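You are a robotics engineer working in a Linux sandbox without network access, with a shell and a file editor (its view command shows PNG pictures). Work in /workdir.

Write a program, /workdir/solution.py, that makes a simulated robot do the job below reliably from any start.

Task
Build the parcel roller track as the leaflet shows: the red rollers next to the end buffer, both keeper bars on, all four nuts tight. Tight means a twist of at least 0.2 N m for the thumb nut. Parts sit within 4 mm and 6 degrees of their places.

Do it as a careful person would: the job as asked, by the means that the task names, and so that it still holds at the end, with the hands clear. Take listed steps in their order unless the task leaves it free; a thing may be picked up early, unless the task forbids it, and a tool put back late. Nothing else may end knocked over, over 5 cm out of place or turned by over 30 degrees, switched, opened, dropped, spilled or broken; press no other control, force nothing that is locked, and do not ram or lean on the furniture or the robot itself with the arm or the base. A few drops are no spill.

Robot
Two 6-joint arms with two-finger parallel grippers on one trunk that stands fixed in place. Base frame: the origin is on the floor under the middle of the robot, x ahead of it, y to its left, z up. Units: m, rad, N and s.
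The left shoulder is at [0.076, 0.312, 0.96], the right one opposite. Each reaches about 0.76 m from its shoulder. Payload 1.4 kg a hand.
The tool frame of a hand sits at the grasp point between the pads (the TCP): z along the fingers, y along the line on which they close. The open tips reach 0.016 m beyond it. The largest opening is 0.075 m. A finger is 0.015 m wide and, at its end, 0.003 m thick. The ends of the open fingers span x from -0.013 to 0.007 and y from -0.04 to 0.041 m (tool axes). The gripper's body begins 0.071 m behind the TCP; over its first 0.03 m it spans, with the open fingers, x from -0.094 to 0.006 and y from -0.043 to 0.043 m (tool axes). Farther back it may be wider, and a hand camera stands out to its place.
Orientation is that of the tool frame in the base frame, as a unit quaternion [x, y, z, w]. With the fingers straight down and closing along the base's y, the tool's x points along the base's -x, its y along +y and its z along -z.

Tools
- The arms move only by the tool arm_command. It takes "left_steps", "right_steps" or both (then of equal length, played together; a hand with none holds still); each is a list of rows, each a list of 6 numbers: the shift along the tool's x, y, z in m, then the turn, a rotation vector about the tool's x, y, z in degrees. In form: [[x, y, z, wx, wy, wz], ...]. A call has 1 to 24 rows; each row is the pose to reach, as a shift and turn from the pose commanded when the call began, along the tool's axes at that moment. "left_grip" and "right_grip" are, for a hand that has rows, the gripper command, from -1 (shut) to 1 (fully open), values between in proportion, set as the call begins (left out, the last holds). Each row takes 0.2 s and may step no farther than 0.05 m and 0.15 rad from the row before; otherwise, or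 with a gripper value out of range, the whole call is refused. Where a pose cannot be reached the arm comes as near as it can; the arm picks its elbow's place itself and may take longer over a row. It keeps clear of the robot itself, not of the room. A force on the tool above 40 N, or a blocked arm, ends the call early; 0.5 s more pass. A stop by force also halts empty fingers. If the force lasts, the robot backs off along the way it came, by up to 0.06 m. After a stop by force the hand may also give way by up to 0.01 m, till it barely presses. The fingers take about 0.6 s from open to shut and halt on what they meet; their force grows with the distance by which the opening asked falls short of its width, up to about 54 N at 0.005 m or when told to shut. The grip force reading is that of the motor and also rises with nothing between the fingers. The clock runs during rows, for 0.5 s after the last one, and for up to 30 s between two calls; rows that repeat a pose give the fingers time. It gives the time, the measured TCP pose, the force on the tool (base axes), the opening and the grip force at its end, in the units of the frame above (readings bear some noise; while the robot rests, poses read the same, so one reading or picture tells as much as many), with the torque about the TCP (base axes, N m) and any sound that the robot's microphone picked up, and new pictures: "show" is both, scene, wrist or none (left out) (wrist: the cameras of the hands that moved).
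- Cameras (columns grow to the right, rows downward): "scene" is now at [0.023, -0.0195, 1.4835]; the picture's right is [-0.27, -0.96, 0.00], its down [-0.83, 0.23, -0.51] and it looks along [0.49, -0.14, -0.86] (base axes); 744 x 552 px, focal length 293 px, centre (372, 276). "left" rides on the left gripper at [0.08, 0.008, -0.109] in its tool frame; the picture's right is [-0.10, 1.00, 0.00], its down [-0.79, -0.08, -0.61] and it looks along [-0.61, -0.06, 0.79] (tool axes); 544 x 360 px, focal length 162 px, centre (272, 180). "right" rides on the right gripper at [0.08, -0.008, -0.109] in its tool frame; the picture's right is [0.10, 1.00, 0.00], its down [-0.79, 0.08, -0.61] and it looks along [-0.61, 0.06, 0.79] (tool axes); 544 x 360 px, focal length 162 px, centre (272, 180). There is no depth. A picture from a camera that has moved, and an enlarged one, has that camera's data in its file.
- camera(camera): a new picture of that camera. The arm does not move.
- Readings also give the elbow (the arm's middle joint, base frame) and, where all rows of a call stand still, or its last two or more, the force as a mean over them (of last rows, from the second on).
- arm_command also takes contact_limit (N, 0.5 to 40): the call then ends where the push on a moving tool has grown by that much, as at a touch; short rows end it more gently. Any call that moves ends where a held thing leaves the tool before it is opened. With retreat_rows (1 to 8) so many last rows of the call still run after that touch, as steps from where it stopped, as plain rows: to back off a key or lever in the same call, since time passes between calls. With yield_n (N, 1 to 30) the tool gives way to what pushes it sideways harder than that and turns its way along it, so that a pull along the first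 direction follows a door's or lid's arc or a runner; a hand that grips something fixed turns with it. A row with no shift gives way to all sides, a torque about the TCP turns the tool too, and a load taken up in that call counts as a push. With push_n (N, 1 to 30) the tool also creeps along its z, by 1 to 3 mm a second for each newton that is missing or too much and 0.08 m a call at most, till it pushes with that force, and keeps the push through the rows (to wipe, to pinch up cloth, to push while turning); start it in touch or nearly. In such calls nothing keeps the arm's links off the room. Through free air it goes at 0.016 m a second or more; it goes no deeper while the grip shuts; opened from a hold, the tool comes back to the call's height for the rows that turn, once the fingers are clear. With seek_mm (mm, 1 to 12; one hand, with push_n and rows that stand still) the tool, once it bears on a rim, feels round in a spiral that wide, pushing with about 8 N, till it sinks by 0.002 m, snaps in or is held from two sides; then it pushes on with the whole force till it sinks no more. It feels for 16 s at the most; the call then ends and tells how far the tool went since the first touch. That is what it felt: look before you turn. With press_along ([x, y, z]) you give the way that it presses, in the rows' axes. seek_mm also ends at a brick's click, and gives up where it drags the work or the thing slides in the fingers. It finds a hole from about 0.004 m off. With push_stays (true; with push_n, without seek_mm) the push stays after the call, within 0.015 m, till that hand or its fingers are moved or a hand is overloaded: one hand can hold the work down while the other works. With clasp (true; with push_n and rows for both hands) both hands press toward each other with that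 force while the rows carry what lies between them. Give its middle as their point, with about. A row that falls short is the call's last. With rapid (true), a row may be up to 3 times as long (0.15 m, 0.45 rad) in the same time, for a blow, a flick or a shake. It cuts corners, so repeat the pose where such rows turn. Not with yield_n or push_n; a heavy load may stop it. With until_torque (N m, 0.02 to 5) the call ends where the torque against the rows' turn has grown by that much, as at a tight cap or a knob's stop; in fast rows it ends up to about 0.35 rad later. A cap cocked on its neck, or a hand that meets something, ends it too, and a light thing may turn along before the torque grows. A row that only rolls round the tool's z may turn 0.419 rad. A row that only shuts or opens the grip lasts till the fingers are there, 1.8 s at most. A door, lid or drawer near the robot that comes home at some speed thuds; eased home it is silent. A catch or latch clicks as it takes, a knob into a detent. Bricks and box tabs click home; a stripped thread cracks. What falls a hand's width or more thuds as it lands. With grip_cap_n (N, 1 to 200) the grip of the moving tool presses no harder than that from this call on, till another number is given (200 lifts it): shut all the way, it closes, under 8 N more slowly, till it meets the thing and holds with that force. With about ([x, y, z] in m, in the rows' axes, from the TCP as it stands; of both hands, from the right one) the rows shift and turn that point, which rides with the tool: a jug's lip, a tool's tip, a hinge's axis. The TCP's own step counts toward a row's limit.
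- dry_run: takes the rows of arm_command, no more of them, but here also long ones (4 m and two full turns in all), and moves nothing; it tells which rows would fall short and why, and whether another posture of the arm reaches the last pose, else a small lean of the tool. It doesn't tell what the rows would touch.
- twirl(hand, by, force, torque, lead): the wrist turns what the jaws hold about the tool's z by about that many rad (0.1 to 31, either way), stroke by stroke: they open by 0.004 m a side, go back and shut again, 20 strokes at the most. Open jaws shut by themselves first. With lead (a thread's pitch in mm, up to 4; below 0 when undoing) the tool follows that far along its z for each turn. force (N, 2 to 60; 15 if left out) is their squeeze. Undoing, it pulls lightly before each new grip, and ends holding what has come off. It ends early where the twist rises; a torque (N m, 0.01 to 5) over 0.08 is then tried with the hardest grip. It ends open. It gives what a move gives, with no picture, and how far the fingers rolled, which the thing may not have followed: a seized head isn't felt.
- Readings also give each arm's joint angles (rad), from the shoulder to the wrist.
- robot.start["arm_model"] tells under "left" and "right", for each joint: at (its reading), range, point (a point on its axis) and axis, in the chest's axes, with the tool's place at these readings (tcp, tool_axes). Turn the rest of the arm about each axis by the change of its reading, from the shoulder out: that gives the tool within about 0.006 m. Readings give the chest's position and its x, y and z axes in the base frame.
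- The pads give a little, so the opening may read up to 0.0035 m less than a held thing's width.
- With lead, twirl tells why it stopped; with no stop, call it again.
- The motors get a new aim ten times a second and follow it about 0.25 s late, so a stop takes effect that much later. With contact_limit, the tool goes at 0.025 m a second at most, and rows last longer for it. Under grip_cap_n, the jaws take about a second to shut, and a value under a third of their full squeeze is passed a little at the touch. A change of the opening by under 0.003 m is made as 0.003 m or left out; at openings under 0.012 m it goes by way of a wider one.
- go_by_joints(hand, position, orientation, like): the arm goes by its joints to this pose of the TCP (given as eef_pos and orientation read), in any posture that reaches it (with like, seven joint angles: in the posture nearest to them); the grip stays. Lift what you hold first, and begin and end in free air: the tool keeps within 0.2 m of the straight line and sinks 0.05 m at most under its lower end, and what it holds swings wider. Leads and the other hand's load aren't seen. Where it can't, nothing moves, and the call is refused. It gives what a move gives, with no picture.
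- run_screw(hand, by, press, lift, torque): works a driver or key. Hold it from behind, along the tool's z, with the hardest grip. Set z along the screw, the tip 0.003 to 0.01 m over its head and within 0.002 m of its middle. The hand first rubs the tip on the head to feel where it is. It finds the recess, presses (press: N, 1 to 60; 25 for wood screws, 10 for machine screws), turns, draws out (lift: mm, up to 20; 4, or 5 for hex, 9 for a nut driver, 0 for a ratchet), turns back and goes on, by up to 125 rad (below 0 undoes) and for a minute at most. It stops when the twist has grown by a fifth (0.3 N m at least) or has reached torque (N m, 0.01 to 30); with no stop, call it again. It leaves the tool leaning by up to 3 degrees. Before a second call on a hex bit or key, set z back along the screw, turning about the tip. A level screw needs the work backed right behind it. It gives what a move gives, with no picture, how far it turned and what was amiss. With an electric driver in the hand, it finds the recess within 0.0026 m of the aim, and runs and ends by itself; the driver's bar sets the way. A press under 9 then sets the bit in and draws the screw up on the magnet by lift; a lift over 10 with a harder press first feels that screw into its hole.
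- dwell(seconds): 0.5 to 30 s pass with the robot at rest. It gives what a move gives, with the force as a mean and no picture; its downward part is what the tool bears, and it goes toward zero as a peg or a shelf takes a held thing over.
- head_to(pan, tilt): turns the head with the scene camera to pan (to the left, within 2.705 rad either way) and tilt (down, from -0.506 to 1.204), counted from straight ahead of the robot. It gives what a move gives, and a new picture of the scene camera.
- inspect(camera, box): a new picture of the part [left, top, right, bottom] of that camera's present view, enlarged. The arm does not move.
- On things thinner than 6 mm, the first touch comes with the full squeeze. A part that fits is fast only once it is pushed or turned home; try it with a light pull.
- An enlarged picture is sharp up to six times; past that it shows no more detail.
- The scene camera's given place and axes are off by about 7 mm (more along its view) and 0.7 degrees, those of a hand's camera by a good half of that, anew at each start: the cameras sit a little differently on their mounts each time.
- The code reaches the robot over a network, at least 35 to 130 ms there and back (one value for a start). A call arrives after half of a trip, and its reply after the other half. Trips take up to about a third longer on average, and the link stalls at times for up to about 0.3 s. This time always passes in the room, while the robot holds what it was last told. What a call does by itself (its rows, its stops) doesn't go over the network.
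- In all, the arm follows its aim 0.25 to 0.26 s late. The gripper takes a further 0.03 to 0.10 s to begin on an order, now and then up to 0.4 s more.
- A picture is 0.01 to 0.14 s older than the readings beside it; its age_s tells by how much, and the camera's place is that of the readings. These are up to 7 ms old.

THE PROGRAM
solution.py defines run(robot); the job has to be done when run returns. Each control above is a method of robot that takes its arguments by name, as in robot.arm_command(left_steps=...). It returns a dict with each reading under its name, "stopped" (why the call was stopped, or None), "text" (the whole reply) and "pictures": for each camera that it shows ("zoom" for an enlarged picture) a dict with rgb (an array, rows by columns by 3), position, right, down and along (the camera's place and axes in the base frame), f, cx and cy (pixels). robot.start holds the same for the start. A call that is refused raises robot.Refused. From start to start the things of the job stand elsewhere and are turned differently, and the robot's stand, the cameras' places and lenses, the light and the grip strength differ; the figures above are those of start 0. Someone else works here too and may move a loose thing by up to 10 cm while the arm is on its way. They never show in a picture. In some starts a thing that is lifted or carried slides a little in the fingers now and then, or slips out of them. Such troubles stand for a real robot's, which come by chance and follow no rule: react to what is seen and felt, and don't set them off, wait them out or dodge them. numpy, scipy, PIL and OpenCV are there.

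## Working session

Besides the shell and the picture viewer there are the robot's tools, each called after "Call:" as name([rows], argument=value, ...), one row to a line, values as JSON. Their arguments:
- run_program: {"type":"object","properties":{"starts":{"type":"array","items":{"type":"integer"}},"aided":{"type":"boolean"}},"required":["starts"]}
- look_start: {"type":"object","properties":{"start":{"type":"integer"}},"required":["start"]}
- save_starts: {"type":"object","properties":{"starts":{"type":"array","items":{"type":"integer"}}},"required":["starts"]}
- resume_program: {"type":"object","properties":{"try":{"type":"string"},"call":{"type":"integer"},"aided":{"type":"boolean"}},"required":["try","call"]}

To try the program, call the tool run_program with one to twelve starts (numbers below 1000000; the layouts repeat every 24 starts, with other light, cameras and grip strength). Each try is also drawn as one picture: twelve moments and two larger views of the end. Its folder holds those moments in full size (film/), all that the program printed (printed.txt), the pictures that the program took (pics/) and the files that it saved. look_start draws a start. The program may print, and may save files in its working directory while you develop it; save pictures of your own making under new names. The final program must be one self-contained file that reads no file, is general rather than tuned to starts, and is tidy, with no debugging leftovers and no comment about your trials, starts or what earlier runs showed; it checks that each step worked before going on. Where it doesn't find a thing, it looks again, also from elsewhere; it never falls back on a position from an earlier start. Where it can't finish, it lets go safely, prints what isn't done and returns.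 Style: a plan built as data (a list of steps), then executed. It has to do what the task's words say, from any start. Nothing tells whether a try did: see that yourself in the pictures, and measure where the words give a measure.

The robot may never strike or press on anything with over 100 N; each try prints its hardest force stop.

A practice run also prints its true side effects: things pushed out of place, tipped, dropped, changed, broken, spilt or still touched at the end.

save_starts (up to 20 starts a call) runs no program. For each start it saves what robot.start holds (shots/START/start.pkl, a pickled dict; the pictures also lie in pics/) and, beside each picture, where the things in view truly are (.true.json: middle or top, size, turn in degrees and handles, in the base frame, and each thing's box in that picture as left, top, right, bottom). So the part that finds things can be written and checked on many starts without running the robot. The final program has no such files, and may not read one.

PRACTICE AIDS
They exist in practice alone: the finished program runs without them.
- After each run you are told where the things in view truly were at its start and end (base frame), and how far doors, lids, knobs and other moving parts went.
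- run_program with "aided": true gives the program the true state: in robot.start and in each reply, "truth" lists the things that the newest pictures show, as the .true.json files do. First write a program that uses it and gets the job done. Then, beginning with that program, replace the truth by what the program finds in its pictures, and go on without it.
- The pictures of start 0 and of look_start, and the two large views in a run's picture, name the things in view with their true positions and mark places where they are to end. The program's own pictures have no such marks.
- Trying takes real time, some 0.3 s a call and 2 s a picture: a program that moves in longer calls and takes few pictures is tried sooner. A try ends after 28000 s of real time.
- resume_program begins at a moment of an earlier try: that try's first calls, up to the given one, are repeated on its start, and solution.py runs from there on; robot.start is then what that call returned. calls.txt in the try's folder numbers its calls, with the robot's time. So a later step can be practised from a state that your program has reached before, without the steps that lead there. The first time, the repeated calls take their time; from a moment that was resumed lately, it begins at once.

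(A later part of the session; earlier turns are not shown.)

```bash
cd /workdir/dev && cat p7_scene.py
```

```text
# ---------------------------------------------------------------- what lies where

def on_frame(x, y, z):
    return pose(np.array([x, y, z]) * MM)


ROLLER_SEATS = [on_frame(x, 0, AXLE_Z) for x in SLOTS]
BAR_SEATS = [on_frame(np.mean(STUDS), y, RAIL_TOP + 8) for y in (-RAIL_Y, RAIL_Y)]
NUT_SEATS = [on_frame(x, y, RAIL_TOP + 16 + 9) for y in (-RAIL_Y, RAIL_Y) for x in STUDS]
BUFFER_SEAT = on_frame(PIN_X, 0, TIE_TOP + 25)
RACK_SEATS = [on_frame(x, 0, RACK_AXLE_Z) for x in RACK_SLOTS]
ROLLERS = ("steel", "red")
KIT = {"frame": 1, "rack": 2, "steel": 6, "red": 2, "bar": 2, "nut": 4, "buffer": 1}
PLAY = {"bar": doubt((0.3, 0.3, 0.1), 0.03), "nut": doubt((0.3, 0.3, 3), (1, 1, 0)), "buffer": doubt((0.5, 0.5, 2), 1),
        **dict.fromkeys(ROLLERS, doubt((0.3, 1.5, 0.2), (0.1, 0, 0.2)))}
ASIDE = [np.r_[side * far * axis, 0, 0, 0]                                                      # further guesses
         for far in (0.012, 0.028) for axis in (EY, EX, EZ) for side in (1, -1)]
SLIDES = [np.array([x * MM, 0, z * MM, 0, angle * DEG, 0])                                      # between the pads
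          for angle in (0, 8, -8) for x, z in ((0, 0), (0, -5), (0, 5), (5, 0), (-5, 0))][1:]
SIDES = [turn(EZ * yaw * DEG) @ turn(EY * tilt * DEG)                                           # of a fallen nut
         for tilt, step in ((0, 360), (180, 360), (90, 45), (45, 90), (135, 90)) for yaw in range(0, 360, step)]
DEPTHS = list(product((0, -0.02, 0.02, -0.04, 0.04), repeat=2))                                 # of a long part's ends
MOUNTS = list(product((0, -0.007, 0.007), (0, -0.007, 0.007), (0.012, -0.012, 0)))              # of a hand's camera
CELL = 0.0025
CELLS = CELL * np.mgrid[80:320, -280:280, :1].transpose(1, 2, 3, 0)[:, :, 0]                    # on the table
SPOTS = CELLS[::4, ::4]
COLOURS = {"frame": BLUE, "rack": WOOD, "bar": YELLOW, "buffer": BLACK, "nut": BLACK, "red": RED, "steel": STEEL}
YAWS = {"frame": (0, 180), "rack": (0, 90), "bar": (0,), "buffer": (90, 75, 105, 60, 120), "nut": (0,),
        **dict.fromkeys(ROLLERS, (90,))}        # that a part may have against the length of its patch in a picture
# The parts that may fall, as rows of balls: the place along the part and the radius of each, in mm.
BALLS = {"bar": [(x, 8) for x in range(-190, 191, 5)], "nut": [(0, 9)],
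         **dict.fromkeys(ROLLERS, [(x, 14.1) for x in range(-52, 53, 13)] + [(x, 3.8) for x in (-78, -71, 71, 78)])}


def first_of(option):
    return option[0]


def cells_of(points, step=CELL):
    """The indices of the points in the table's grid of that step."""
    cells = np.round((np.clip(points, CELLS[0, 0], SPOTS[-1, -1]) - CELLS[0, 0]) / step).astype(int)
    return cells[..., 0], cells[..., 1]


def ball_floor(relief, radius):
    """How high the middle of a ball rests over each cell of a relief."""
    n = int(radius / CELL)
    rise = radius ** 2 - np.square(CELL * np.mgrid[-n:n + 1, -n:n + 1]).sum(0)
    return grey_dilation(relief, footprint=rise > 0, structure=np.sqrt(np.abs(rise)))


def lies_flat(part, shift=MM, tilt=DEG):
    return abs(part.local[2, 3] + part.shape.low[2]) < shift and part.local[2, 2] > np.cos(tilt)


def colour_match(picture, things, thing):
    """How well the picture's colours agree with the thing's, where it should be in sight (0 to 1)."""
    (shape, T), = picture.place([thing])
    outline = np.clip(picture.project(apply(T, shape.points)), 0, picture.size - 1)
    grid = np.stack(np.meshgrid(*np.linspace(outline.min(0), outline.max(0), 45).T), -1).reshape(-1, 2)
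    rays = picture.rays(grid)
    depth, colour, _ = cast([(shape, T)], rays)
    hit = np.flatnonzero(np.isfinite(depth))
    hit = hit[depth[hit] < cast(picture.place([t for t in things if t is not thing]), rays[hit])[0]]
    if len(hit) < 10:
        return 0.0
    return likeness(picture.sample(grid[None, hit], 1)[0], picture.green)[np.arange(len(hit)), colour[hit]].mean()


def overlap(a, b):
    inner = apply(inv(b.T) @ a.T, 0.5 * a.shape.points)
    return np.all((inner > b.shape.low) & (inner < b.shape.high), 1).any()


class Scene:
    """The parts on the table, found in the scene camera's picture and followed up in the hands' pictures."""

    USUAL_HEIGHT = 0.74     # of a workbench: the first guess, which the fit corrects

    def __init__(self, body):
        self.body, self.parts = body, []
        self.mistaken = []      # sightings that a close look did not bear out
        self.table = Thing("table", pose(EZ * self.USUAL_HEIGHT))
        self.eye, self.box, self.space, self.levelled = None, None, None, False

    @property
    def things(self):
        return self.parts + [t for hand in self.body.hands for t in [hand] + hand.fingers]

    @property
    def frame(self):
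        return next(iter(self.all("frame")), None)

    def all(self, *kinds):
        return [part for part in self.parts if part.kind in kinds]

    def add(self, parent, kind, local, seat=None):
        self.parts.append(Thing(kind, parent.T @ local, parent))
        self.parts[-1].seat = seat
        return self.parts[-1]

    def remove(self, part):
        self.parts = [other for other in self.parts if part not in other.line]

    def at(self, holder, seat):
        """The part that sits in a seat of the frame or a rack."""
        return next((part for part in self.parts
                     if part.parent is holder and length((part.local[:3, 3] - seat[:3, 3])[:2]) < 6 * MM), None)

    def on_studs(self, bar):
        return any(bar is self.at(self.frame, seat) for seat in BAR_SEATS)

    def is_new(self, part):
        return not any(overlap(part, other) for other in self.parts + self.mistaken if other.kind == part.kind)

    def on_level(self, picture, pixels, height):
        """Where the pixels' rays meet the level at that height over the table (x, y)."""
        T = picture.camera.T
        rays = picture.rays(pixels) @ T[:3, :3].T
        return T[:2, 3] + rays[:, :2] * ((self.table.p[2] + height - T[2, 3]) / np.minimum(rays[:, 2], -0.05))[:, None]

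    @staticmethod
    def colours_of(picture):
        """Each pixel's likeness to the colours, and whether it lies within the table's outline."""
        like = likeness(cv2.GaussianBlur(picture.rgb, (0, 0), 0.8), picture.green)
        lit = (like[..., TABLE] > 0.6) & (picture.rgb[..., 1] > 0.6 * picture.green[1])
        lit = cv2.morphologyEx(lit.astype(np.uint8), cv2.MORPH_OPEN, np.ones((5, 5), np.uint8))
        outlines = cv2.findContours(lit, cv2.RETR_EXTERNAL, cv2.CHAIN_APPROX_SIMPLE)[0]
        inside = np.zeros(lit.shape, np.uint8)
        if outlines:
            largest = max(map(cv2.contourArea, outlines))
            hull = cv2.convexHull(np.vstack([o for o in outlines if cv2.contourArea(o) > 0.05 * largest]))
            cv2.fillConvexPoly(inside, hull, 1)
        return like, inside > 0

    def within_reach(self, points):
        return np.min([np.linalg.norm(points[..., :2] - hand.chain.base[:2], axis=-1) for hand in self.body.hands], 0) < 0.73

    def unexplained(self, picture, mask, like=None):
        """The mask without the pixels that should show a known thing; given their likenesses, in just its colour."""
        colour = cast(picture.place(self.things), picture.rays(np.c_[columns, rows] + 0.5))[1]
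        known = colour != TABLE
        if like is not None:
            known &= (colour >= HOLE) | (like[rows, columns, colour] > 0.25)
        mask = mask.astype(np.uint8)
        mask[rows[known], columns[known]] = 0
        return cv2.morphologyEx(mask, cv2.MORPH_OPEN, np.ones((3, 3), np.uint8))

    def patches(self, picture, mask, height, join):
        """The patches of a mask that no known thing covers, as rectangles on a level: middle, size and yaw."""
        mask = self.unexplained(picture, mask)
        width = 2 * int(join * picture.f / 2) + 1
        count, labels = cv2.connectedComponents(cv2.dilate(mask, np.ones((width, width), np.uint8)))
        points, labels = self.on_level(picture, np.c_[columns, rows] + 0.5, height), labels[rows, columns]
        for label in np.argsort(-np.bincount(labels, minlength=count)):
            if (labels == label).sum() > (0.012 * picture.f) ** 2:
                middle, (a, b), angle = cv2.minAreaRect(points[labels == label].astype(np.float32))
                yield np.array(middle), np.array([max(a, b), min(a, b)]), (angle + 90 * (a < b)) * DEG

    def flat_guesses(self, picture, kind, mask):
        """Groups of poses flat on the table that the unexplained patches of the kind's colour suggest."""
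        shape = SHAPES[kind]
        size = shape.high - shape.low
        rest = 0 if kind == "frame" else -shape.low[2]
        own, join = np.sort(size[:2])[::-1], {"frame": 0.03, "rack": 0.035}.get(kind, 0.002)
        for middle, seen, yaw in self.patches(picture, mask, rest + (shape.high + shape.low)[2] / 2, join):
            if self.within_reach(middle) and 0.55 * own[0] < seen[0] < 1.3 * own[0] + size[2]:
                spare = seen - own - np.clip(seen - own, 0, size[2])
                options = [(0, -s / 2, s / 2) if abs(s) > 0.015 else (0,) for s in spare]
                yield [flat_pose([*middle, rest], yaw) @ flat_pose([x, y, 0], extra * DEG)
                       for x, y, extra in product(*options, YAWS[kind])]

    def relief(self):
        """How high the known parts stand over each cell of the table."""
        eye = CELLS.mean((0, 1)) + 50 * EZ
        rays = unit(CELLS - eye).reshape(-1, 3)
        depth = cast([(part.shape, inv(self.table.T @ pose(eye)) @ part.T) for part in self.parts], rays)[0]
        return np.maximum(eye[2] + depth * rays[:, 2], 0).reshape(CELLS.shape[:2])

    def fallen_guesses(self, picture, kind, mask, like):
        """Groups of poses in which a part would rest on the table or on others, and cover unexplained pixels of the mask."""
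        along, radii = np.array(BALLS[kind]).T * MM
        girth, half, relief = radii.max(), along.max() + radii.max(), self.relief()
        floors = {radius: ball_floor(relief, radius) for radius in set(radii)}
        signs = self.unexplained(picture, mask, like) - 1.0 * ~mask
        signs, view = cv2.GaussianBlur(signs, (0, 0), 0.004 * picture.f), inv(picture.camera.T) @ self.table.T

        def sign_at(points):
            pixels = np.clip(picture.project(apply(view, points)), 0, picture.size - 1).astype(int)
            return signs[pixels[..., 1], pixels[..., 0]]

        rests = (CELLS + floors[girth][..., None] * EZ)[::2, ::2]
        likely = np.max([sign_at(rests + rise * EZ) for rise in (0, 0.015, 0.03)], 0) > 0.2
        spots, found = CELLS[::2, ::2][likely & self.within_reach(rests)], []
        slopes = np.array(sorted(range(-20, 21), key=abs)) * 0.0025 / half
        for yaw in np.arange(0, np.pi, 0.008 / half):
            way, side, _ = turn(EZ * yaw).T
            heights = np.array([floors[radius][cells_of(spots + x * way)] for x, radius in zip(along, radii)])
            levels = np.array([(heights - slope * along[:, None]).max(0) for slope in slopes])
            middles, axes = spots + levels.min(0)[:, None] * EZ, way + slopes[levels.argmin(0), None] * EZ
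            spine = middles + along[radii == girth, None, None] * axes
            around = np.concatenate([[*spine + end * (girth + 0.009) * side, middles + end * (half + 0.009) * axes]
                                     for end in (-1, 1)])
            scores = sign_at(spine).mean(0) - np.maximum(sign_at(around), 0).mean(0)
            found += [(scores[i], pose(middles[i], turn(EZ * yaw) @ turn(-EY * np.arctan(axes[i, 2]))))
                      for i in np.argsort(-scores)[:60] if scores[i] > 0.15]
        while found:
            T = max(found, key=first_of)[1]
            found = [other for other in found if length((other[1] - T)[:3, 3]) > 0.012]
            if kind == "nut":
                yield [pose(T[:3, 3] + 0.004 * EZ * (1 - abs(R[2, 2])), R) for R in SIDES[:10]]
            else:
                yield [T @ flat_pose((0, 0, 0), np.pi / 2 * (kind in ROLLERS))]

    def fill(self, picture, holder, seats, kinds, rises=(0,)):
        """Adds the missing parts that the picture shows in a holder's empty seats, or that much above them."""
        for seat in seats:
            options = [Thing(kind, holder.T @ shifted(seat, EZ * rise), holder)
                       for kind, rise in product(kinds, rises) if kind in self.missing() and not self.at(holder, seat)]
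            matches = [colour_match(picture, self.things, option) for option in options]
            if max(matches, default=0) > 0.55:
                best = options[np.argmax(matches)]
                self.add(holder, best.kind, best.local, None if best.kind == "bar" else seat)

    def fill_seats(self, picture, holder):
        if holder.kind == "rack":
            self.fill(picture, holder, RACK_SEATS, ROLLERS)
        elif holder.kind == "frame":
            self.fill(picture, holder, BAR_SEATS, ("bar",))
            self.fill(picture, holder, ROLLER_SEATS, ROLLERS)
            if all(self.at(holder, seat) for seat in BAR_SEATS):
                self.fill(picture, holder, NUT_SEATS, ("nut",), (0, 0.006))
                self.fill(picture, holder, [BUFFER_SEAT], ("buffer",))

    def tried(self, picture, kind, local, load):
        """Fits a part from a guess of its pose and its load. Gives its score, and the part with what it truly holds."""
        part = self.add(self.table, kind, local)
        part.fallen = kind in BALLS and not lies_flat(part)
        load = [self.add(part, *item) for item in load]
        doubts = {part: self.doubt_about(part) if part.fallen else flat_doubt(10, 0 if kind == "nut" else 8)}
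        if kind == "frame" and not self.levelled:
            doubts[picture.camera] = doubt((0, 0, 15), 0)
        level = picture.camera.local
        fit([picture], self.things, doubts, (0.025, 0.014, 0.008), [part] + load)
        self.parts = [other for other in self.parts if other not in load or colour_match(picture, self.things, other) > 0.5]
        self.fill_seats(picture, part)
        group = [other for other in self.parts if part in other.line]
        score = fit([picture], self.things, doubts, (0.006, 0.004), group) * colour_match(picture, self.things, part)
        self.remove(part)
        level, picture.camera.local = picture.camera.local, level
        return score, [other for other in group if other in [part] + load or other.share > 0.45], level

    def good_trials(self, picture, kind, guesses, least, load=()):
        """The best trial of each group of guesses, where it scores at least that much."""
        trials = [max((self.tried(picture, kind, T, load) for T in group), key=first_of) for group in guesses]
        return sorted((trial for trial in trials if trial[0] > least), key=first_of, reverse=True)

    def find_flat(self, picture, kind, mask, earlier):
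        """Adds the missing parts of a kind that lie flat. What can fall is, after the first time, sought only where it was."""
        load = [(part.kind, part.local, part.seat) for part in earlier if part.parent.kind == kind == "frame"]
        count = None
        while kind in self.missing() and count != len(self.parts):
            count = len(self.parts)
            guesses = [[part.local] for part in earlier if part.kind == kind and part.parent is self.table]
            if not (earlier and kind in BALLS):
                guesses += islice(self.flat_guesses(picture, kind, mask), 8)
            for _, group, level in self.good_trials(picture, kind, guesses, 0.6 if kind in BALLS else 0.4, load):
                if kind in self.missing() and self.is_new(group[0]):
                    self.parts += group
                    picture.camera.local = level

    def find_fallen(self, picture, kind, mask, like):
        """Adds the missing parts of a kind wherever they lie. Of rival poses, the one that explains the most wins."""
        while kind in self.missing():
            guesses = [*islice(self.flat_guesses(picture, kind, mask), 6), *islice(self.fallen_guesses(picture, kind, mask, like), 6)]
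            trials = self.good_trials(picture, kind, guesses, 0.4)
            found = [(score * np.sqrt(part.sought), part) for score, (part,), _ in trials if self.is_new(part)]
            if not found:
                return
            self.parts.append(max(found, key=first_of)[1])

    def find_missing(self, picture, earlier):
        """Adds the missing parts that the picture shows. What the earlier frame held is checked and kept."""
        like, inside = self.colours_of(picture)
        masks = {kind: (like[..., colour] > 0.5) & inside for kind, colour in COLOURS.items()}
        for kind in COLOURS:
            self.find_flat(picture, kind, masks[kind], earlier)
        if self.frame:
            masks["nut"] |= masks["bar"]        # the boss is yellow
            for kind in BALLS:
                self.find_fallen(picture, kind, masks[kind], like)
            for holder in self.all("frame", "rack"):
                self.fill_seats(picture, holder)

    def aim_head(self, pan):
        """Turns the head to the table, and picks the part of its view round the blue frame."""
        shot = self.body.call("head_to", pan=pan, tilt=0.98)["pictures"]["scene"]
        self.eye, self.levelled = Thing("camera", told_pose(shot)), False
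        picture = self.body.developed("scene", shot, self.eye)
        like, inside = self.colours_of(picture)
        self.parts, self.box = [], None
        for middle, size, _ in self.patches(picture, (like[..., BLUE] > 0.5) & inside, 0.03, 0.03):
            if size[0] > 0.3:
                corners = [[*middle + (x, y), self.table.p[2]] for x in (-0.26, 0.3) for y in (-0.56, 0.56)]
                pixels = picture.project(apply(inv(self.eye.T), corners))
                half = picture.size / 2 * min(1, (np.ptp(pixels, axis=0) / picture.size).max())
                centre = np.clip((pixels.min(0) + pixels.max(0)) / 2, half, picture.size - half)
                self.box = np.r_[centre - half, centre + half]
                return

    def survey(self):
        """Finds all parts anew with the scene camera, whose head turns this way and that until it has the frame."""
        earlier = self.parts
        for pan in (None, 0.0, 0.35, -0.35)[self.eye is None:]:
            if pan is not None:
                self.aim_head(pan)
            picture, self.parts = self.body.picture("scene", self.eye, self.box), []
            self.find_missing(picture, earlier)
            if self.frame:
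                break
        else:
            self.parts = earlier
            raise Trouble("the frame is not in sight")
        doubts = {part: flat_doubt(3, 0 if part.kind == "nut" else 2) for part in self.parts if part.parent is self.table}
        if not self.levelled:
            doubts.update({self.table: doubt((0, 0, 3), 0), picture.camera: doubt(7, 0.5)})
            self.levelled = True
        fit([picture], self.things, doubts, (0.008, 0.005, 0.004))
        self.map_table(picture)

    def map_table(self, picture):
        """Notes for each spot how far the table round it is free of all but the known parts."""
        like, inside = self.colours_of(picture)
        points = apply(inv(self.eye.T) @ self.table.T, SPOTS)
        grid = picture.project(points).astype(np.float32)
        inside, green = (cv2.remap(mask.astype(np.uint8), grid, None, cv2.INTER_NEAREST)
                         for mask in (inside, like[..., TABLE] > 0.4))
        known = np.isfinite(cast(picture.place(self.parts), unit(points).reshape(-1, 3))[0]).reshape(inside.shape)
        bare = inside & (green | cv2.dilate(known.astype(np.uint8), np.ones((3, 3), np.uint8)))
        self.space = 0.01 * cv2.distanceTransform(np.pad(bare, 1), cv2.DIST_L2, 5)[1:-1, 1:-1] - 0.005

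    def room_at(self, points):
        """How far the table is free round each of the points."""
        room = self.space[cells_of(points, 0.01)]
        for part in self.parts:
            if part.parent is self.table:
                own = apply(inv(part.T), points * (1, 1, 0) + EZ * (self.table.p[2] + 0.01))
                room = np.minimum(room, np.maximum(part.shape.low - own, own - part.shape.high).max(1))
        return room

    def missing(self):
        return [kind for kind in KIT if len(self.all(kind)) < KIT[kind]]

    def close_up(self, hand, picture, point):
        """An enlarged picture of a hand's camera, round a point."""
        centre, half = picture.project(apply(inv(hand.camera.T), point)), picture.size / 9
        centre = np.clip(centre, half, picture.size - half)
        return self.body.picture(hand.side, hand.camera, np.r_[centre - half, centre + half])

    def calibrate(self, hand, picture):
        """Finds where the camera truly sits on the hand, from the outlines of the fingers."""
        things, camera = [hand] + hand.fingers, hand.camera
        pictures = [picture, self.close_up(hand, picture, hand.p)]
        trials = [(0.6, camera.local)]
        for camera.local in [camera.local] + [hand.mount @ pose(shift) for shift in MOUNTS]:
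            fit([picture], things, {camera: doubt((4, 4, 8), 0)}, (0.1, 0.07, 0.04, 0.02), hand.fingers)
            share = fit(pictures, things, {camera: doubt((3, 3, 6), 0.1)}, (0.02, 0.012, 0.006), hand.fingers)
            trials.append((share, camera.local))
            hand.calibrated = share > 0.82
            if hand.calibrated:
                break
        camera.local = max(trials, key=first_of)[1]

    def search(self, pictures, doubts, wanted, movers, slack, steps, wide=False):
        """Fits from where things should be; if that does not convince, more widely and with the movers nudged."""
        before, best = {thing: thing.local for thing in doubts}, None
        for attempt, step in enumerate([np.zeros(6), np.zeros(6), *steps][wide:], wide):
            for thing in doubts:
                thing.local = nudged(before[thing], step * (thing in movers))
            share = fit(pictures, self.things, doubts, slack if attempt else slack[2:], wanted)
            if movers[0].kind == "hand":        # long edges alone also fit a pose that is off along them
                share = min(share, *(0.25 + weakest_share(picture, self.things, wanted) for picture in pictures))
            agreed = best and all(length((thing.local - best[1][thing])[:3, 3]) < 2 * MM for thing in movers)
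            if not best or share > best[0]:
                best = share, {thing: thing.local for thing in doubts}
            if share > (0.5 if agreed else 0.72):
                break
        for thing, local in best[1].items():
            thing.local = local

    def doubt_about(self, part):
        """How far a part may be from where it is thought to be, on what carries it."""
        spin = part.kind != "nut"
        turns = np.array([1, part.kind not in ROLLERS, spin])
        if part.fallen:
            return doubt(6, (5 if spin else 15) * turns)
        if part.parent is self.table:
            return flat_doubt(2, spin)
        if part.grips:
            across = np.square(next(iter(part.grips.values()))[:3, 1])
            return doubt(4 - 2 * across, (3 + 2 * across) * turns)
        return doubt((4, 2, 2), (1, 0.5, 0.5)) if part.seat is None else PLAY[part.kind]

    def locate(self, pictures, part):
        """Fits a fallen part from several guesses: a nut from all sides, a long part with its ends nearer and farther."""
        middle, sight, trials = part.local[:3, 3], unit(part.p - self.eye.p), []
        tilt = np.cross(part.T[:3, part.shape.high.argmax()], sight) / part.shape.high.max()
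        nearby = [nudged(part.local, np.r_[sight * (a + b), tilt * (a - b)] / 2) for a, b in DEPTHS]
        for part.local in [pose(middle, R) for R in SIDES] if part.kind == "nut" else nearby:
            share = fit(pictures, self.things, {part: self.doubt_about(part)}, (0.09, 0.05, 0.025, 0.012, 0.006), [part])
            trials.append((share * colour_match(pictures[-1], self.things, part), part.local))
            if trials[-1][0] > 0.75 and part.kind != "nut":
                break
        part.local = max(trials, key=first_of)[1]

    def sort_in(self, part):
        """Counts a part that has been located as no longer fallen if it stands upright or lies in a slot."""
        if part.kind == "nut" and lies_flat(part, 7 * MM, 20 * DEG):
            part.local, part.fallen = pose([*part.local[:2, 3], -part.shape.low[2]]), False
        for holder in self.all("frame", "rack") if part.kind in ROLLERS else ():
            for seat in RACK_SEATS if holder.kind == "rack" else ROLLER_SEATS:
                ends = apply(inv(holder.T @ seat) @ part.T, np.outer((-1, 1), EY * RAIL_Y * MM))
                if np.all(np.abs(ends) < np.array([4, RAIL_Y + 8, 4.5]) * MM):
                    part.parent, part.local, part.seat, part.fallen = holder, seat, seat, False

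    def look(self, hands, zoom_on=None, sought=()):
        """Fits the hands, what they hold and the parts near them to new pictures of the hands' cameras.

        Of the fallen parts, only the sought ones are fitted. Gives the pictures.
        """
        pictures = [self.body.picture(hand.side, hand.camera) for hand in hands]
        for hand, picture in zip(hands, pictures):
            if not hand.calibrated and hand.opening > 0.02 and not any(hand in part.grips for part in self.parts):
                self.calibrate(hand, picture)
        held = [part for part in self.parts if part.grips]
        for part in held:
            part.follow()
        for part in self.parts:
            if part.seat is not None:
                part.local = nudged(part.seat, gap(part.seat, part.local) * (PLAY[part.kind] * (1, 1, 1, 0, 0, 0) > MM))
        near = [part for part in self.parts if (part in sought or not part.fallen)
                and any(part.shape.distance(apply(inv(part.T), [hand.p]))[0] < 0.22 for hand in hands)]
        firm = [part for part in near if not part.grips and not part.fallen]
        doubts = {hand: hand.unsure() for hand in hands} | {part: self.doubt_about(part) for part in near}
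        self.search(pictures, {thing: doubts[thing] for thing in hands + firm}, firm, hands,
                    (0.14, 0.09, 0.05, 0.025, 0.012), ASIDE, any(doubts[hand][3:].max() > 1.5 * DEG for hand in hands))
        if zoom_on is not None:
            pictures += [self.close_up(hand, picture, hand.p if hands[1:] else zoom_on.p)
                         for hand, picture in zip(hands, pictures)]
        for part in held:
            part.follow()
            self.search(pictures, {part: doubts[part]}, [part], [part], (0.07, 0.04, 0.025, 0.012),
                        SLIDES[:4] if part.kind == "bar" else SLIDES)
        for part in near:
            if part.fallen:
                self.locate(pictures, part)
        fit(pictures, self.things, doubts, (0.012,) if zoom_on is None else (0.02, 0.012, 0.006), near)
        for hand in hands:
            hand.learn()
        for part in held:
            part.hold(part.grips)
        return pictures
```

```bash
cd /workdir/dev && cat p8_moves.py pa_run.py
```

```text
# ---------------------------------------------------------------- moves among the parts

EMPTY = 0.004       # an opening that none of the parts leaves
CAUGHT = 0.0055     # a part that has sunk this far below the tips of its pins is on them
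ROWS = np.arange(1, 25)
SHAKE = np.sin(2 * np.pi * ROWS[:, None] / (5, 8, 1)) * (11 * MM, 9 * MM, 0) * np.minimum(1, (24 - ROWS) / 4)[:, None]


def unstopped(reason):
    if reason:
        raise Trouble(f"a move was {reason}")


def way_out(T):
    """The steepest way up in which the pads slide along what is between them."""
    return unit(EZ - T[:3, 1] * T[2, 1])


class Worker:
    """Reaching, taking and letting go, each checked by the readings or a picture."""

    CARRY = 0.115       # height of the TCP over the table on the way

    def __init__(self, robot):
        self.body = Body(robot)
        self.scene = Scene(self.body)
        self.hands = self.body.hands

    def held(self, hand):
        return next((part for part in self.scene.parts if hand in part.grips), None)

    def nearest_hand(self, point):
        return min(self.hands, key=lambda hand: length(hand.chain.base - point))

    def lifted(self, T, height=CARRY):
        return shifted(T, EZ * max(0.0, self.scene.table.p[2] + height - T[2, 3]))

    def aloft(self, hand, T):
        """T raised until the hand and its load pass over all the parts."""
        part = self.held(hand)
        hang = T[2, 3] - apply(T @ inv(part.grips[hand]), part.shape.points)[:, 2].min() if part else 0
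        return self.lifted(T, max(self.CARRY, self.CARRY - 0.023 + hang))

    def clearance(self, T, opening, but=()):
        """How far a hand at T stays from the table and the parts."""
        skin = apply(T, hand_skin(opening))
        berth = np.r_[np.zeros(len(skin) - len(GRIPPER_SKIN)), np.full(len(GRIPPER_SKIN), 6 * MM)]
        room = (skin[:, 2] - berth).min() - self.scene.table.p[2]
        for part in self.scene.parts:
            if part not in but and not part.grips:
                points = apply(inv(part.T), skin)
                near = np.all((points > part.shape.low - 0.012) & (points < part.shape.high + 0.012), 1)
                room = min(room, (part.shape.distance(points[near]) - berth[near]).min(initial=1))
        return room

    def ease(self, hand, T, opening, but=()):
        """How easy it is to work at T: 0 with room all round, less as reach or clearance get tight, or None."""
        reach = min(hand.room(T), hand.room(self.lifted(T)) + 0.004)
        clear = self.clearance(T, opening, but) if reach > 0.006 else 0
        if clear < 0.5 * MM:
            return None
        return 4 * min(0, reach / 0.03 - 1) + 4 * min(0, clear / (4 * MM) - 1)

    def move(self, ways, **options):
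        """Takes the hands through lists of true poses."""
        unstopped(self.body.move({hand: [hand.reading_for(T) for T in way] for hand, way in ways.items()}, **options))

    def travel(self, goals, **options):
        """Up, across and down to the goals. Hands that have none get out of the way first."""
        def across(hand, T):
            path = hand.path(*(hand.reading_for(self.aloft(hand, end)) for end in (hand.T, T)))
            shares = np.linspace(0, 1, 5 if self.held(hand) else 2)
            return [self.aloft(hand, hand.truly(path(share))) for share in shares]

        self.park([hand for hand in self.hands if hand not in goals])
        self.move({hand: across(hand, T) + [T] for hand, T in goals.items()}, **options)
        for hand in goals:
            if not hand.aim_known or length(gap(hand.aim, hand.read)[:3]) > 0.012:
                hand.aim, hand.aim_known = hand.read, True

    def park(self, hands):
        homes = {hand: pose((0.25, 0.47 * hand.outward, self.scene.table.p[2] + 0.25),
                            tool_turn(0.5 * hand.outward, 0.2)) for hand in hands}
        homes = {hand: T for hand, T in homes.items() if length(gap(hand.T, T) * (1, 1, 1, 0.1, 0.1, 0.1)) > 0.04}
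        if homes:
            self.move({hand: [self.lifted(hand.T), self.lifted(shifted(hand.T, -0.04 * EX), 0.15), T]
                       for hand, T in homes.items()}, speed=0.22)

    def step_to(self, goals, speed=0.05, **options):
        """Moves the aims by what the hands lack to their goals."""
        ways = {hand: [nudged(hand.aim, hand.lack(T))] for hand, T in goals.items()}
        unstopped(self.body.move(ways, speed=speed, **options))

    def settle(self, goals, within, tries=4):
        """Corrects until the hands are at their goals, within the given shifts and turns in the base's axes."""
        for _ in range(tries):
            off = {hand: T for hand, T in goals.items() if np.any(np.abs(gap(hand.T, T)) > within)}
            if not off:
                return True
            self.step_to(off)
        return False

    def grip(self, hands, opening):
        self.body.play({hand: [hand.aim] for hand in hands}, opening=opening)

    def see(self, hands, *parts, zoom_on=None):
        """Looks with the hands' cameras, and makes sure that the parts are where they were thought to be."""
        self.scene.look(hands, zoom_on, parts)
        for part in parts:
            witnesses = [part] + [bar for bar in self.scene.all("bar") if bar.parent is part and bar.sought > 25]
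            if any(hand.opening < EMPTY for hand in part.grips):
                raise Trouble(f"the {part.kind} has slipped out of the fingers")
            faint = part.grips or COLOURS.get(part.kind) == BLACK
            if part.shape and max(witness.share for witness in witnesses) < (0.35 if faint else 0.5):
                if part.kind in ROLLERS and not part.grips:
                    self.scene.remove(part)
                raise Trouble(f"the {part.kind} is not where it was ({part.seen} of {part.sought} edge points)")

    def take(self, part, grasps, opening, width, hover, askew=0.0):
        """Takes a part; grasps gives each hand's pose in the part's axes. Askew, it may stay that much wider."""
        hands = list(grasps)

        def goals(back=0.0):
            return {hand: shifted(part.T @ G, back * way_out(part.T @ G)) for hand, G in grasps.items()}

        if not all(hand.calibrated for hand in hands):
            self.travel({hand: self.lifted(T) for hand, T in goals(hover).items()}, opening=opening)
            self.see(hands, part)
            self.move({hand: [T] for hand, T in goals(hover).items()})
        else:
            self.travel(goals(hover), opening=opening)
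        self.see(hands, part)
        self.settle(goals(hover), doubt((2, 2, 6), 1.5), 2)
        self.step_to(goals())
        self.settle(goals(), doubt((2.5, 2.5, 2), 1.5), 3)
        if any(length(hand.p - T[:3, 3]) > 6 * MM for hand, T in goals().items()):
            raise Trouble(f"the fingers do not get down round the {part.kind}")
        self.grip(hands, 0)
        if any(not width - 5 * MM < hand.opening < width + askew + 3 * MM for hand in hands):
            raise Trouble(f"the fingers did not shut on the {part.kind}")
        part.origin, part.seat, part.fallen = (part.parent, part.local), None, False
        part.put(part.T, hands[0])
        part.hold(hands)
        for hand, G in part.grips.items():
            G[:3, 3] += G[:3, 1] * (G[:3, 1] @ (grasps[hand] - G)[:3, 3])
        part.follow()

    def goals(self, part, holder, seat, height):
        """The hands' poses that have the part which they grip at a height over its seat."""
        return {hand: shifted(holder.T @ seat @ G, EZ * height) for hand, G in part.grips.items()}

    def bring_over(self, part, holder, seat, height):
        hands = list(part.grips)
        self.move({hand: [shifted(hand.T, 0.03 * EZ)] for hand in hands}, speed=0.08)
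        self.travel(self.goals(part, holder, seat, height))
        self.see(hands, part, holder)

    def misses(self, part, seat):
        """How far the hands are from holding the part in its seat on the frame: sideways and upward."""
        misses = np.array([hand.p - T[:3, 3] for hand, T in self.goals(part, self.scene.frame, seat, 0.0).items()])
        return np.linalg.norm(misses[:, :2], axis=1).max(), misses[:, 2].max()

    def shake_down(self, part, seat, height, width):
        """Shakes a part sideways on its way to a height over its seat, against friction. Gives what it then misses."""
        goals = self.goals(part, self.scene.frame, seat, height)
        steps = {hand: gap(hand.read, hand.reading_for(T)) for hand, T in goals.items()}
        unstopped(self.body.play({hand: [shifted(nudged(hand.aim, step * min(1, row / 14)), width * aside)
                                         for row, aside in zip(ROWS, SHAKE)] for hand, step in steps.items()}))
        return self.misses(part, seat)

    def onto_pins(self, part, seat, depth):
        """Lowers and shakes a part until its holes catch the studs or pins, whose tips it meets that high over its seat.

        A single camera is least sure along its line of sight, so later tries aim a little nearer and farther.
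        """
        frame, hands = self.scene.frame, list(part.grips)

        def lower(height):
            self.step_to(self.goals(part, frame, aim, depth + height))
            return self.misses(part, aim)

        self.bring_over(part, frame, seat, depth + 0.016)
        sight = unit(hands[0].camera.T[:3, 2] * (1, 1, 0)) @ frame.T[:3, :3] * MM * (len(hands) == 1)
        for attempt, farther in enumerate((-0.5, -1, 0, -2, 1.5, -0.5, -3.5, 3, -1, 0)):
            aim = shifted(seat, sight * farther)
            lower(0.008)
            self.see(hands, part, frame, zoom_on=part)
            if lower(0.003)[0] < (2.5 + attempt / 4) * MM:
                aside, height = lower(-0.006)
                for width in (0.5, 0.7, 0.9)[:3 // len(hands)]:
                    if depth - height < CAUGHT:     # under load the soft wrist gives way from the camera's side
                        aside, height = self.shake_down(part, shifted(aim, -1.5 * sight), min(height, depth) - 0.002, width)
                if depth - height >= CAUGHT and aside < 0.006:
                    part.origin = None
                    return
            self.move({hand: [shifted(hand.T, 0.012 * EZ), T]
                       for hand, T in self.goals(part, frame, aim, depth + 0.02).items()}, speed=0.05)
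        raise Trouble(f"the {part.kind} does not go onto its pins")

    def slide_down(self, part, seat):
        """Works a part down its pins, level and with a shake. Where it catches, it is eased up and shaken wider."""
        height, caught = self.misses(part, seat)[1], False
        for _ in range(14):
            sink, width = (0.008, 1.0) if caught else (0.012, 0.4)
            before, height = height, self.shake_down(part, seat, max(-0.003, height - sink), width)[1]
            if height < 0.003:
                return
            caught = height > 0.012 or before - height < 0.003
            if before - height < 0.003:
                self.move({hand: [shifted(hand.T, 0.004 * EZ)] for hand in part.grips}, speed=0.05)
                height = self.misses(part, seat)[1]
        raise Trouble(f"the {part.kind} sticks on its pins")

    def set_down(self, part, holder, place):
        """Lays a part on the table, on the rollers or into a roller's slot."""
        self.bring_over(part, holder, place, 0.028)
        self.settle(self.goals(part, holder, place, 0.028), doubt((2, 2, 8), 1), 2)
        self.step_to(self.goals(part, holder, place, 0.012))
        self.settle(self.goals(part, holder, place, 0.012), doubt((1.5, 1, 3), 0.6), 3)
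        self.step_to(self.goals(part, holder, place, -0.003))
        self.let_go(part, holder, place)

    def let_go(self, part, holder, place=None, back=0.04):
        """Opens the fingers and draws them back. The part is then at the place, or else where they held it."""
        hands = list(part.grips)
        part.follow()
        part.put(part.T if place is None else holder.T @ place, holder)
        part.hold([])
        self.grip(hands, hands[0].last_open)
        self.withdraw(hands, back)

    def withdraw(self, hands, back):
        self.move({hand: [shifted(hand.T, back * way_out(hand.T))] for hand in hands}, speed=0.08)

    def free_place(self, part, allowed=lambda spot: True, R=None):
        """The nearest free place on the table where the hands can stand the part that they hold: flat, or tilted as R."""
        scene, R = self.scene, turn(EZ * yaw_of(part.T)) if R is None else R
        height = -(part.shape.points @ R[2]).min()
        spots = apply(scene.table.T, SPOTS[::2, ::2].reshape(-1, 3))
        spots = sorted(spots[scene.room_at(spots) > 0.035], key=lambda spot: length(spot - part.p))
        for spot, eighth in product(filter(allowed, spots), (0, 1, -1, 2, -2, 3, -3, 4)):
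            place = flat_pose([*spot[:2], height], eighth * np.pi / 4) @ pose(R=R)
            if scene.room_at(apply(place, part.shape.points[::10])).min() > 0.02:
                eases = [self.ease(hand, T, hand.last_open) for hand, T in self.goals(part, scene.table, place, 0.0).items()]
                if None not in eases and min(eases) > -1.5:
                    return place
        raise Trouble(f"there is no free place for the {part.kind}")

    def put_back(self, part):
        """Lays a part where it came from, or on a free place if that is out of reach."""
        holder, place = part.origin
        if any(hand.room(T) < 0.006 for hand, T in self.goals(part, holder, place, 0.028).items()):
            holder, place = self.scene.table, self.free_place(part)
        self.set_down(part, holder, place)

    def lower_to_touch(self, hands):
        for hand in hands:
            lowest = self.scene.table.p[2] + 0.02
            self.body.move({hand: [shifted(hand.read, EZ * min(0.0, lowest - hand.p[2]))]}, contact_limit=8)

    def free_hands(self):
        """Puts down what the hands still hold, and opens and lifts them."""
        for part in [part for part in self.scene.parts if part.grips]:
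            holding = [hand for hand in part.grips if hand.opening > EMPTY]
            try:
                if len(holding) == len(part.grips):
                    self.put_back(part) if part.origin else self.let_go(part, self.scene.frame)
            except Trouble as trouble:
                print(f"  while putting the {part.kind} down: {trouble}")
            if part.grips:
                self.lower_to_touch([hand for hand in part.grips if hand.opening > EMPTY])
                self.grip(list(part.grips), holding[0].last_open if holding else Hand.WIDEST / 2)
                self.scene.remove(part)
        for hand in self.hands:
            if hand.p[2] < self.scene.table.p[2] + self.CARRY - 0.01 or hand.opening < EMPTY:
                self.grip([hand], hand.last_open)
                self.withdraw([hand], 0.04)


# ---------------------------------------------------------------- the plan

PLAN = [
    ("find the parts", Job.find_parts),
    ("steel roller into slot 6", Job.roller, "steel", 5),
    ("red rollers to the buffer's end", Job.gather_reds),
    *[(f"steel roller into slot {slot + 1}", Job.roller, "steel", slot) for slot in (3, 4, 2, 1, 0)],
    *[(f"red roller into slot {slot + 1}", Job.roller, "red", slot) for slot in (6, 7)],
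    ("clear the table before the frame", Job.clear_front),
    ("near keeper bar", Job.bar, "near"),
    ("draw the frame within reach", Job.pull_frame),
    ("far keeper bar", Job.bar, "far"),
    *[(f"thumb nut {index + 1} on and tight", Job.nut, index) for index in range(4)],
    ("end buffer", Job.buffer),
    ("check the track", Job.check),
]
TRIES = 6


def carry_out(job, name, step, *arguments):
    """Tries a step, after trouble again with free hands and a new survey. Tells whether it is done."""
    for attempt in range(TRIES):
        try:
            if attempt:
                job.free_hands()
                job.find_parts()
            step(job, *arguments)
            return True
        except (Trouble, job.body.robot.Refused) as trouble:
            print(f"{name}: {trouble}")
    return False


def work(job):
    for number, entry in enumerate(PLAN):
        if not carry_out(job, *entry):
            job.free_hands()
            job.park(job.hands)
            print("Not done:", "; ".join(name for name, *_ in PLAN[number:]))
            return
    print("The track is built.")


def run(robot):
    work(Job(robot))
```

```bash
cd /workdir/dev && head -290 p9_job.py
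```

```text
# ---------------------------------------------------------------- the steps of the job

ROLLER_WIDTH, ROLLER_OPENING = 0.0282, 0.039
AXLE_WIDTH, AXLE_OPENING = 0.008, 0.017
BAR_WIDTH, BAR_OPENING = 0.016, 0.027
NUT_WIDTH, NUT_OPENING = 0.0266, 0.04
BUFFER_WIDTH, BUFFER_OPENING = 0.022, 0.04
PITCH = 0.001
TWIST = 0.42        # N m beyond the arm's own friction: twice what the leaflet asks
BAR_LEANS = (0, 10, 20, 25, 30, 35)
NUT_LEANS, NUT_YAWS = (10, 20, 30, 35), np.arange(-135, 136, 15) * DEG
TURNING_LEANS = np.linspace(-38, 38, 11) * DEG
BUFFER_LEANS = (0, 10, -10, 20, -20)
BUFFER_SEATS = [BUFFER_SEAT @ flat_pose((0, 0, 0), yaw) for yaw in (0, np.pi)]
LOOKOUTS = ((0.4, 0.48, 0), (0.54, 0.25, -90), (0.48, 0.3, 90))     # x, y and yaw of the left hand; the right one mirrors


def bar_grasp(hand, T, lean):
    """The grasp by the hole on the hand's side of a bar that lies at T, with the camera beyond the bar's end."""
    end = hand.outward * np.sign(T[1, 0])
    return pose(np.array([end * (BAR_HOLE + lean / 8), 0, 12]) * MM, tool_turn(np.pi * (end > 0), lean * DEG))


def nut_grasp(p, yaw, lean):
    """The hand's pose round an upright nut whose middle is at p."""
    return flat_pose(p, yaw) @ pose(np.array([-lean / 6, 0, 13.5]) * MM, tool_turn(0, lean * DEG))


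def buffer_grasp(side, tip, lean, along):
    """A grasp across the buffer's thickness with the fingers tipped towards its +x, and the opening that it needs."""
    if tip < 0:
        G, opening = buffer_grasp(side, -tip, lean, along)
        return flat_pose((0, 0, 0), np.pi) @ G, opening
    tilt, gap_mm = turn(-EY * tip * DEG), 9
    cos, _, sin = across = tilt @ EX
    R = tilt @ tool_turn(side * np.pi / 2, lean * DEG)
    lowest = -20 + (gap_mm + 3) * sin + 6 * abs(np.sin(lean * DEG))
    near_tip = np.array([-11, along, max(lowest, 25 - (30 + 22 * sin) / cos)])
    width = ((11, 0, 25) - near_tip) @ across
    return pose((near_tip + across * width / 2 - 16 * R[:, 2]) * MM, R), (width + 2 * gap_mm) * MM


def one_of(parts, name):
    if not parts:
        raise Trouble(f"no loose {name} is in sight")
    return parts[0]


def standing_out(part, seat):
    """How far the part's highest corner is above where it is with the part in its seat."""
    corners = np.array(list(product(*zip(part.shape.low, part.shape.high))))
    return apply(part.local, corners)[:, 2].max() - apply(seat, corners)[:, 2].max()


class Job(Worker):
    """The steps. Each starts from what the scene shows, so it can be tried again, and does nothing if it is done."""

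    def __init__(self, robot):
        super().__init__(robot)
        self.tight = set()

    def survey(self):
        """Surveys the table, and seeks what is missing with the hands' cameras. What is at a new place may have fallen."""
        scene = self.scene
        known = [(part.kind, part.p) for part in scene.parts if not part.fallen]
        self.park(self.hands)
        scene.survey()
        for (x, y, yaw), hand in product(LOOKOUTS, self.hands):
            T = pose((x, y * hand.outward, scene.table.p[2] + 0.14), tool_turn(yaw * hand.outward * DEG))
            if scene.missing() and hand.room(T) > 0.01:
                self.travel({hand: T})
                scene.find_missing(scene.look([hand])[0], list(scene.parts))
        for part in self.loose_nuts() + scene.all(*ROLLERS):
            if known and all(kind != part.kind or length(part.p - p) > 0.008 for kind, p in known):
                part.put(part.T, scene.table)
                part.seat, part.fallen = None, True

    def examine(self, part):
        """Has a close look at how a part lies. Tells whether it is there at all."""
        sighting = Thing(part.kind, part.T)
        view = self.nut_hold(self.hands, NUT_LEANS, [Thing(part.kind, self.lifted(part.T))])
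        if view:
            _, hand, _, T = view
            self.travel({hand: T}, opening=NUT_OPENING)
            self.scene.look([hand], part if part.kind == "nut" else None, [part])
            if part.share < 0.5:
                self.scene.remove(part)
                self.scene.mistaken.append(sighting)
                return False
            self.scene.sort_in(part)
        return True

    def find_parts(self):
        """Finds all parts, and stands fallen nuts upright again."""
        self.scene.mistaken = []
        for _ in range(8):
            self.survey()
            if all(self.examine(part) for part in self.scene.all("nut", *ROLLERS) if part.fallen):
                nut = next((nut for nut in self.loose_nuts() if nut.fallen), None)
                if not nut:
                    return
                self.turn_over(nut)
        raise Trouble("a fallen part cannot be made out or stood upright")

    def check(self):
        self.find_parts()
        scene = self.scene
        kinds = ["steel"] * 6 + ["red"] * 2 + ["bar"] * 2 + ["nut"] * 4 + ["buffer"]
        parts = [scene.at(scene.frame, seat) for seat in ROLLER_SEATS + BAR_SEATS + NUT_SEATS + [BUFFER_SEAT]]
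        wrong = [kind for kind, part in zip(kinds, parts) if not part or part.kind != kind]
        if wrong:
            raise Trouble(f"not seen in place: {', '.join(wrong)}")

    def roller_move(self, hand, roller, holder, seat, start=None):
        """The easiest way for a hand to move a roller into a seat: (ease, grasp, seat as turned for it), or None."""
        start = roller.T if start is None else start
        toward = np.sign(start[:3, 1] @ (hand.chain.base - start[:3, 3]))
        target = holder.T @ seat
        target = target @ flat_pose((0, 0, 0), np.pi * (np.sign(target[:3, 1] @ (hand.chain.base - target[:3, 3])) != toward))
        best = None
        for height, offset, lean in product((6, 11, 15) if roller.seat is None else (6,), (0, 15, 30), (20, 10, 0, 30, 37)):
            ease = -abs(lean - 15) / 25 - offset / 20 - (height - 6) / 4
            if best and ease <= best[0]:
                continue
            G = pose(np.array([0, toward * offset, height]) * MM, tool_turn(-toward * np.pi / 2, lean * DEG))
            pick = self.easiest_spin(hand, start, G, roller)
            place = pick and self.easiest_spin(hand, target, G, roller)
            if place and (not best or ease + pick[0] + place[0] > best[0]):
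                best = ease + pick[0] + place[0], pick[1] @ G, inv(holder.T) @ target @ place[1] @ inv(pick[1])
        return best

    def easiest_spin(self, hand, T, G, roller):
        """A roller may be held from any side: the easiest turn of the grasp G about its axis."""
        best = None
        for angle in (0, 10, -10, 20, -20, 30, -30):
            if not best or -abs(angle) / 15 > best[0]:
                spin = pose(R=turn(EY * angle * DEG))
                ease = self.ease(hand, T @ spin @ G, ROLLER_OPENING, [roller])
                if ease is not None and (not best or ease - abs(angle) / 15 > best[0]):
                    best = ease - abs(angle) / 15, spin
        return best

    def carry_roller(self, hand, roller, holder, seat, move):
        _, grasp, turned_seat = move
        self.take(roller, {hand: grasp}, ROLLER_OPENING, ROLLER_WIDTH, 0.035)
        self.set_down(roller, holder, turned_seat)
        roller.local = roller.seat = seat
        self.see([hand], roller)

    def drag_clear(self, roller):
        """Drags a fallen roller by its axle to where there is more room round it, and rather towards the arm."""
        holds, way = [], unit(roller.T[:3, 1] * (1, 1, 0))
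        for hand, end, flip, lean in product(self.hands, (-1, 1), (-1, 1), (0, 15, 30)):
            camera_side = flip * end * way
            tips = apply(roller.T, EY * end * 0.078) - 0.006 * EZ
            T = pose(tips, tool_turn(np.arctan2(*-camera_side[1::-1]), flip * lean * DEG)) @ pose(-0.016 * EZ)
            ease = self.ease(hand, T, AXLE_OPENING)
            if ease is not None:
                holds.append((ease - lean / 30, hand, T))
        if holds:
            _, hand, T = max(holds, key=first_of)
            spine = apply(roller.T, np.outer(np.linspace(-0.055, 0.055, 9), EY))
            others = [part for part in self.scene.parts if part is not roller]

            def merit(shift):
                room = min(part.shape.distance(apply(inv(part.T), spine + shift)).min() for part in others)
                return min(room, 0.028) - 0.05 * length(roller.p + shift - hand.chain.base)

            shift = max((turn(EZ * k * np.pi / 4) @ EX * far for k in range(8) for far in (0.008, 0.016, 0.024)), key=merit)
            self.take(roller, {hand: inv(roller.T) @ T}, AXLE_OPENING, AXLE_WIDTH, 0.035)
            self.settle({hand: shifted(hand.T, shift)}, doubt(2, 2))
            self.let_go(roller, self.scene.table)
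            roller.fallen = True

    def deliver(self, rollers, holder, seat):
        """Brings one of the rollers into a seat, by way of a free slot of the frame if one hand cannot do it."""
        scene = self.scene
        for group in rollers:
            options = [(move, hand, roller) for roller in group for hand in self.hands
                       if (move := self.roller_move(hand, roller, holder, seat))]
            if options:
                move, hand, roller = max(options, key=lambda option: option[0][0])
                return self.carry_roller(hand, roller, holder, seat, move)
        options, stops = [], ROLLER_SEATS if holder is scene.frame else ROLLER_SEATS[:6]
        for roller in [roller for group in rollers for roller in group]:
            for stop in (stop for stop in stops if stop is not seat and not scene.at(scene.frame, stop)):
                for first, second in (self.hands, self.hands[::-1]):
                    there = self.roller_move(first, roller, scene.frame, stop)
                    onward = there and self.roller_move(second, roller, holder, seat, scene.frame.T @ stop)
                    if onward:
                        options.append((there[0] + onward[0], first, roller, stop, there))
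        if not options:
            if roller.seat is None:
                self.drag_clear(roller)
            raise Trouble("no hand reaches both a roller and its slot")
        ease, hand, roller, stop, move = max(options, key=first_of)
        self.carry_roller(hand, roller, scene.frame, stop, move)
        self.deliver([[roller]], holder, seat)

    def spare(self, kind):
        """The rollers of a kind to choose from: any that lie astray, or those at the buffer's end and the others."""
        frame = self.scene.frame
        placed = [self.scene.at(frame, seat) for seat in (ROLLER_SEATS[6:] if kind == "red" else ROLLER_SEATS[:6])]
        loose = [roller for roller in self.scene.all(kind) if roller not in placed]
        astray = [roller for roller in loose if roller.parent.kind != "rack"]
        if astray or not loose:
            return [[one_of(astray, kind + " roller")]]
        return [[roller for roller in loose if ((inv(frame.T) @ roller.T)[0, 3] > 0) == end] for end in (True, False)]

    def roller(self, kind, slot):
        frame, seat = self.scene.frame, ROLLER_SEATS[slot]
        if not self.scene.at(frame, seat):
            self.deliver(self.spare(kind), frame, seat)

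    def gather_reds(self):
        """Moves the red rollers to the rack at the buffer's end, while there are slots free to hand them over in."""
        scene = self.scene
        rack = max(scene.all("rack"), key=lambda rack: (inv(scene.frame.T) @ rack.T)[0, 3])
        reds = [roller for roller in scene.all("red") if roller.parent is not rack]
        for roller, seat in zip(reds, [seat for seat in RACK_SEATS if not scene.at(rack, seat)]):
            self.deliver([[roller]], rack, seat)

    def bar_seats(self):
        """The seats of the bars: on the near rail and on the far one."""
        return sorted(BAR_SEATS, key=lambda seat: (self.scene.frame.T @ seat)[0, 3])

    def loose_bars(self):
        """The bars that are not on their studs: a fallen one first, then by their nearness, one on the rollers last."""
        frame = self.scene.frame
        loose = [bar for bar in self.scene.all("bar") if not self.scene.on_studs(bar)]
        return sorted(loose, key=lambda bar: (not bar.fallen, bar.parent is frame, length(bar.p - frame.p)))

    def bar_hold(self, bar, place, tip):
        """The easiest hold by a bar's holes, with the hands tipped about its length, that also serves at the place.

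        Gives (ease, the tip as a pose, grasps, opening), or None.
        """
        roll = pose(R=turn(EX * tip * DEG))
        opening = BAR_OPENING + BAR_WIDTH * abs(np.sin(tip * DEG))
        total, grasps = -abs(tip) / 4, {}
        for hand in self.hands:
            options = []
            for lean in BAR_LEANS:
                G = bar_grasp(hand, bar.T, lean)
                eases = [self.ease(hand, bar.T @ roll @ G, opening, [bar]), self.ease(hand, place @ G, BAR_OPENING, [bar])]
                if None not in eases:
                    options.append((sum(eases) - abs(lean - 20) / 30, roll @ G))
            if not options:
                return None
            ease, grasps[hand] = max(options, key=first_of)
            total += ease
        return total, roll, grasps, opening

    def take_bar(self, bar, *seats):
        """Takes a bar in both hands, for the first of the seats that they reach. Gives that, turned as the bar lies."""
        frame = self.scene.frame
        tips = (0,) if self.scene.on_studs(bar) else (0, 8, -8, 16, -16, 24, -24)
        for seat in seats:
            seat = seat @ flat_pose((0, 0, 0), np.pi * (bar.T[:3, 0] @ frame.T[:3, 0] < 0))
            holds = [hold for tip in tips if (hold := self.bar_hold(bar, frame.T @ seat, tip))]
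            if holds:
                break
        else:
            raise Trouble("the hands do not reach a keeper bar or its place")
        _, roll, grasps, opening = max(holds, key=first_of)
        self.take(bar, grasps, opening, BAR_WIDTH, 0.03, askew=opening - BAR_OPENING)
        bar.put(bar.T @ roll)       # the pads turn it square to themselves
        bar.hold(self.hands)
        for hand in self.hands:
            hand.last_open = BAR_OPENING
        return seat

    def pull_needed(self):
        """How far the frame has to come towards the robot for the hands to work at its far rail."""
        place = self.scene.frame.T @ self.bar_seats()[1] @ pose(EZ * 0.035)
        for pull in np.arange(0, 0.2, 0.005):
            T = shifted(place, -pull * EX)
            if all(max(hand.room(T @ bar_grasp(hand, T, lean)) for lean in BAR_LEANS) > 0.02 for hand in self.hands):
                return pull
        raise Trouble("the frame's far rail cannot be brought within reach")

    def clear_front(self):
        """Makes way for the frame to be pulled: the second bar goes onto the rollers, nuts to the side."""
        scene, frame, pull = self.scene, self.scene.frame, self.pull_needed()
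        bars, near = self.loose_bars(), self.bar_seats()[0]

        def berth(points):
            points = np.concatenate([points + (step, 0, 0.01) for step in np.linspace(0, pull, 12)])
```

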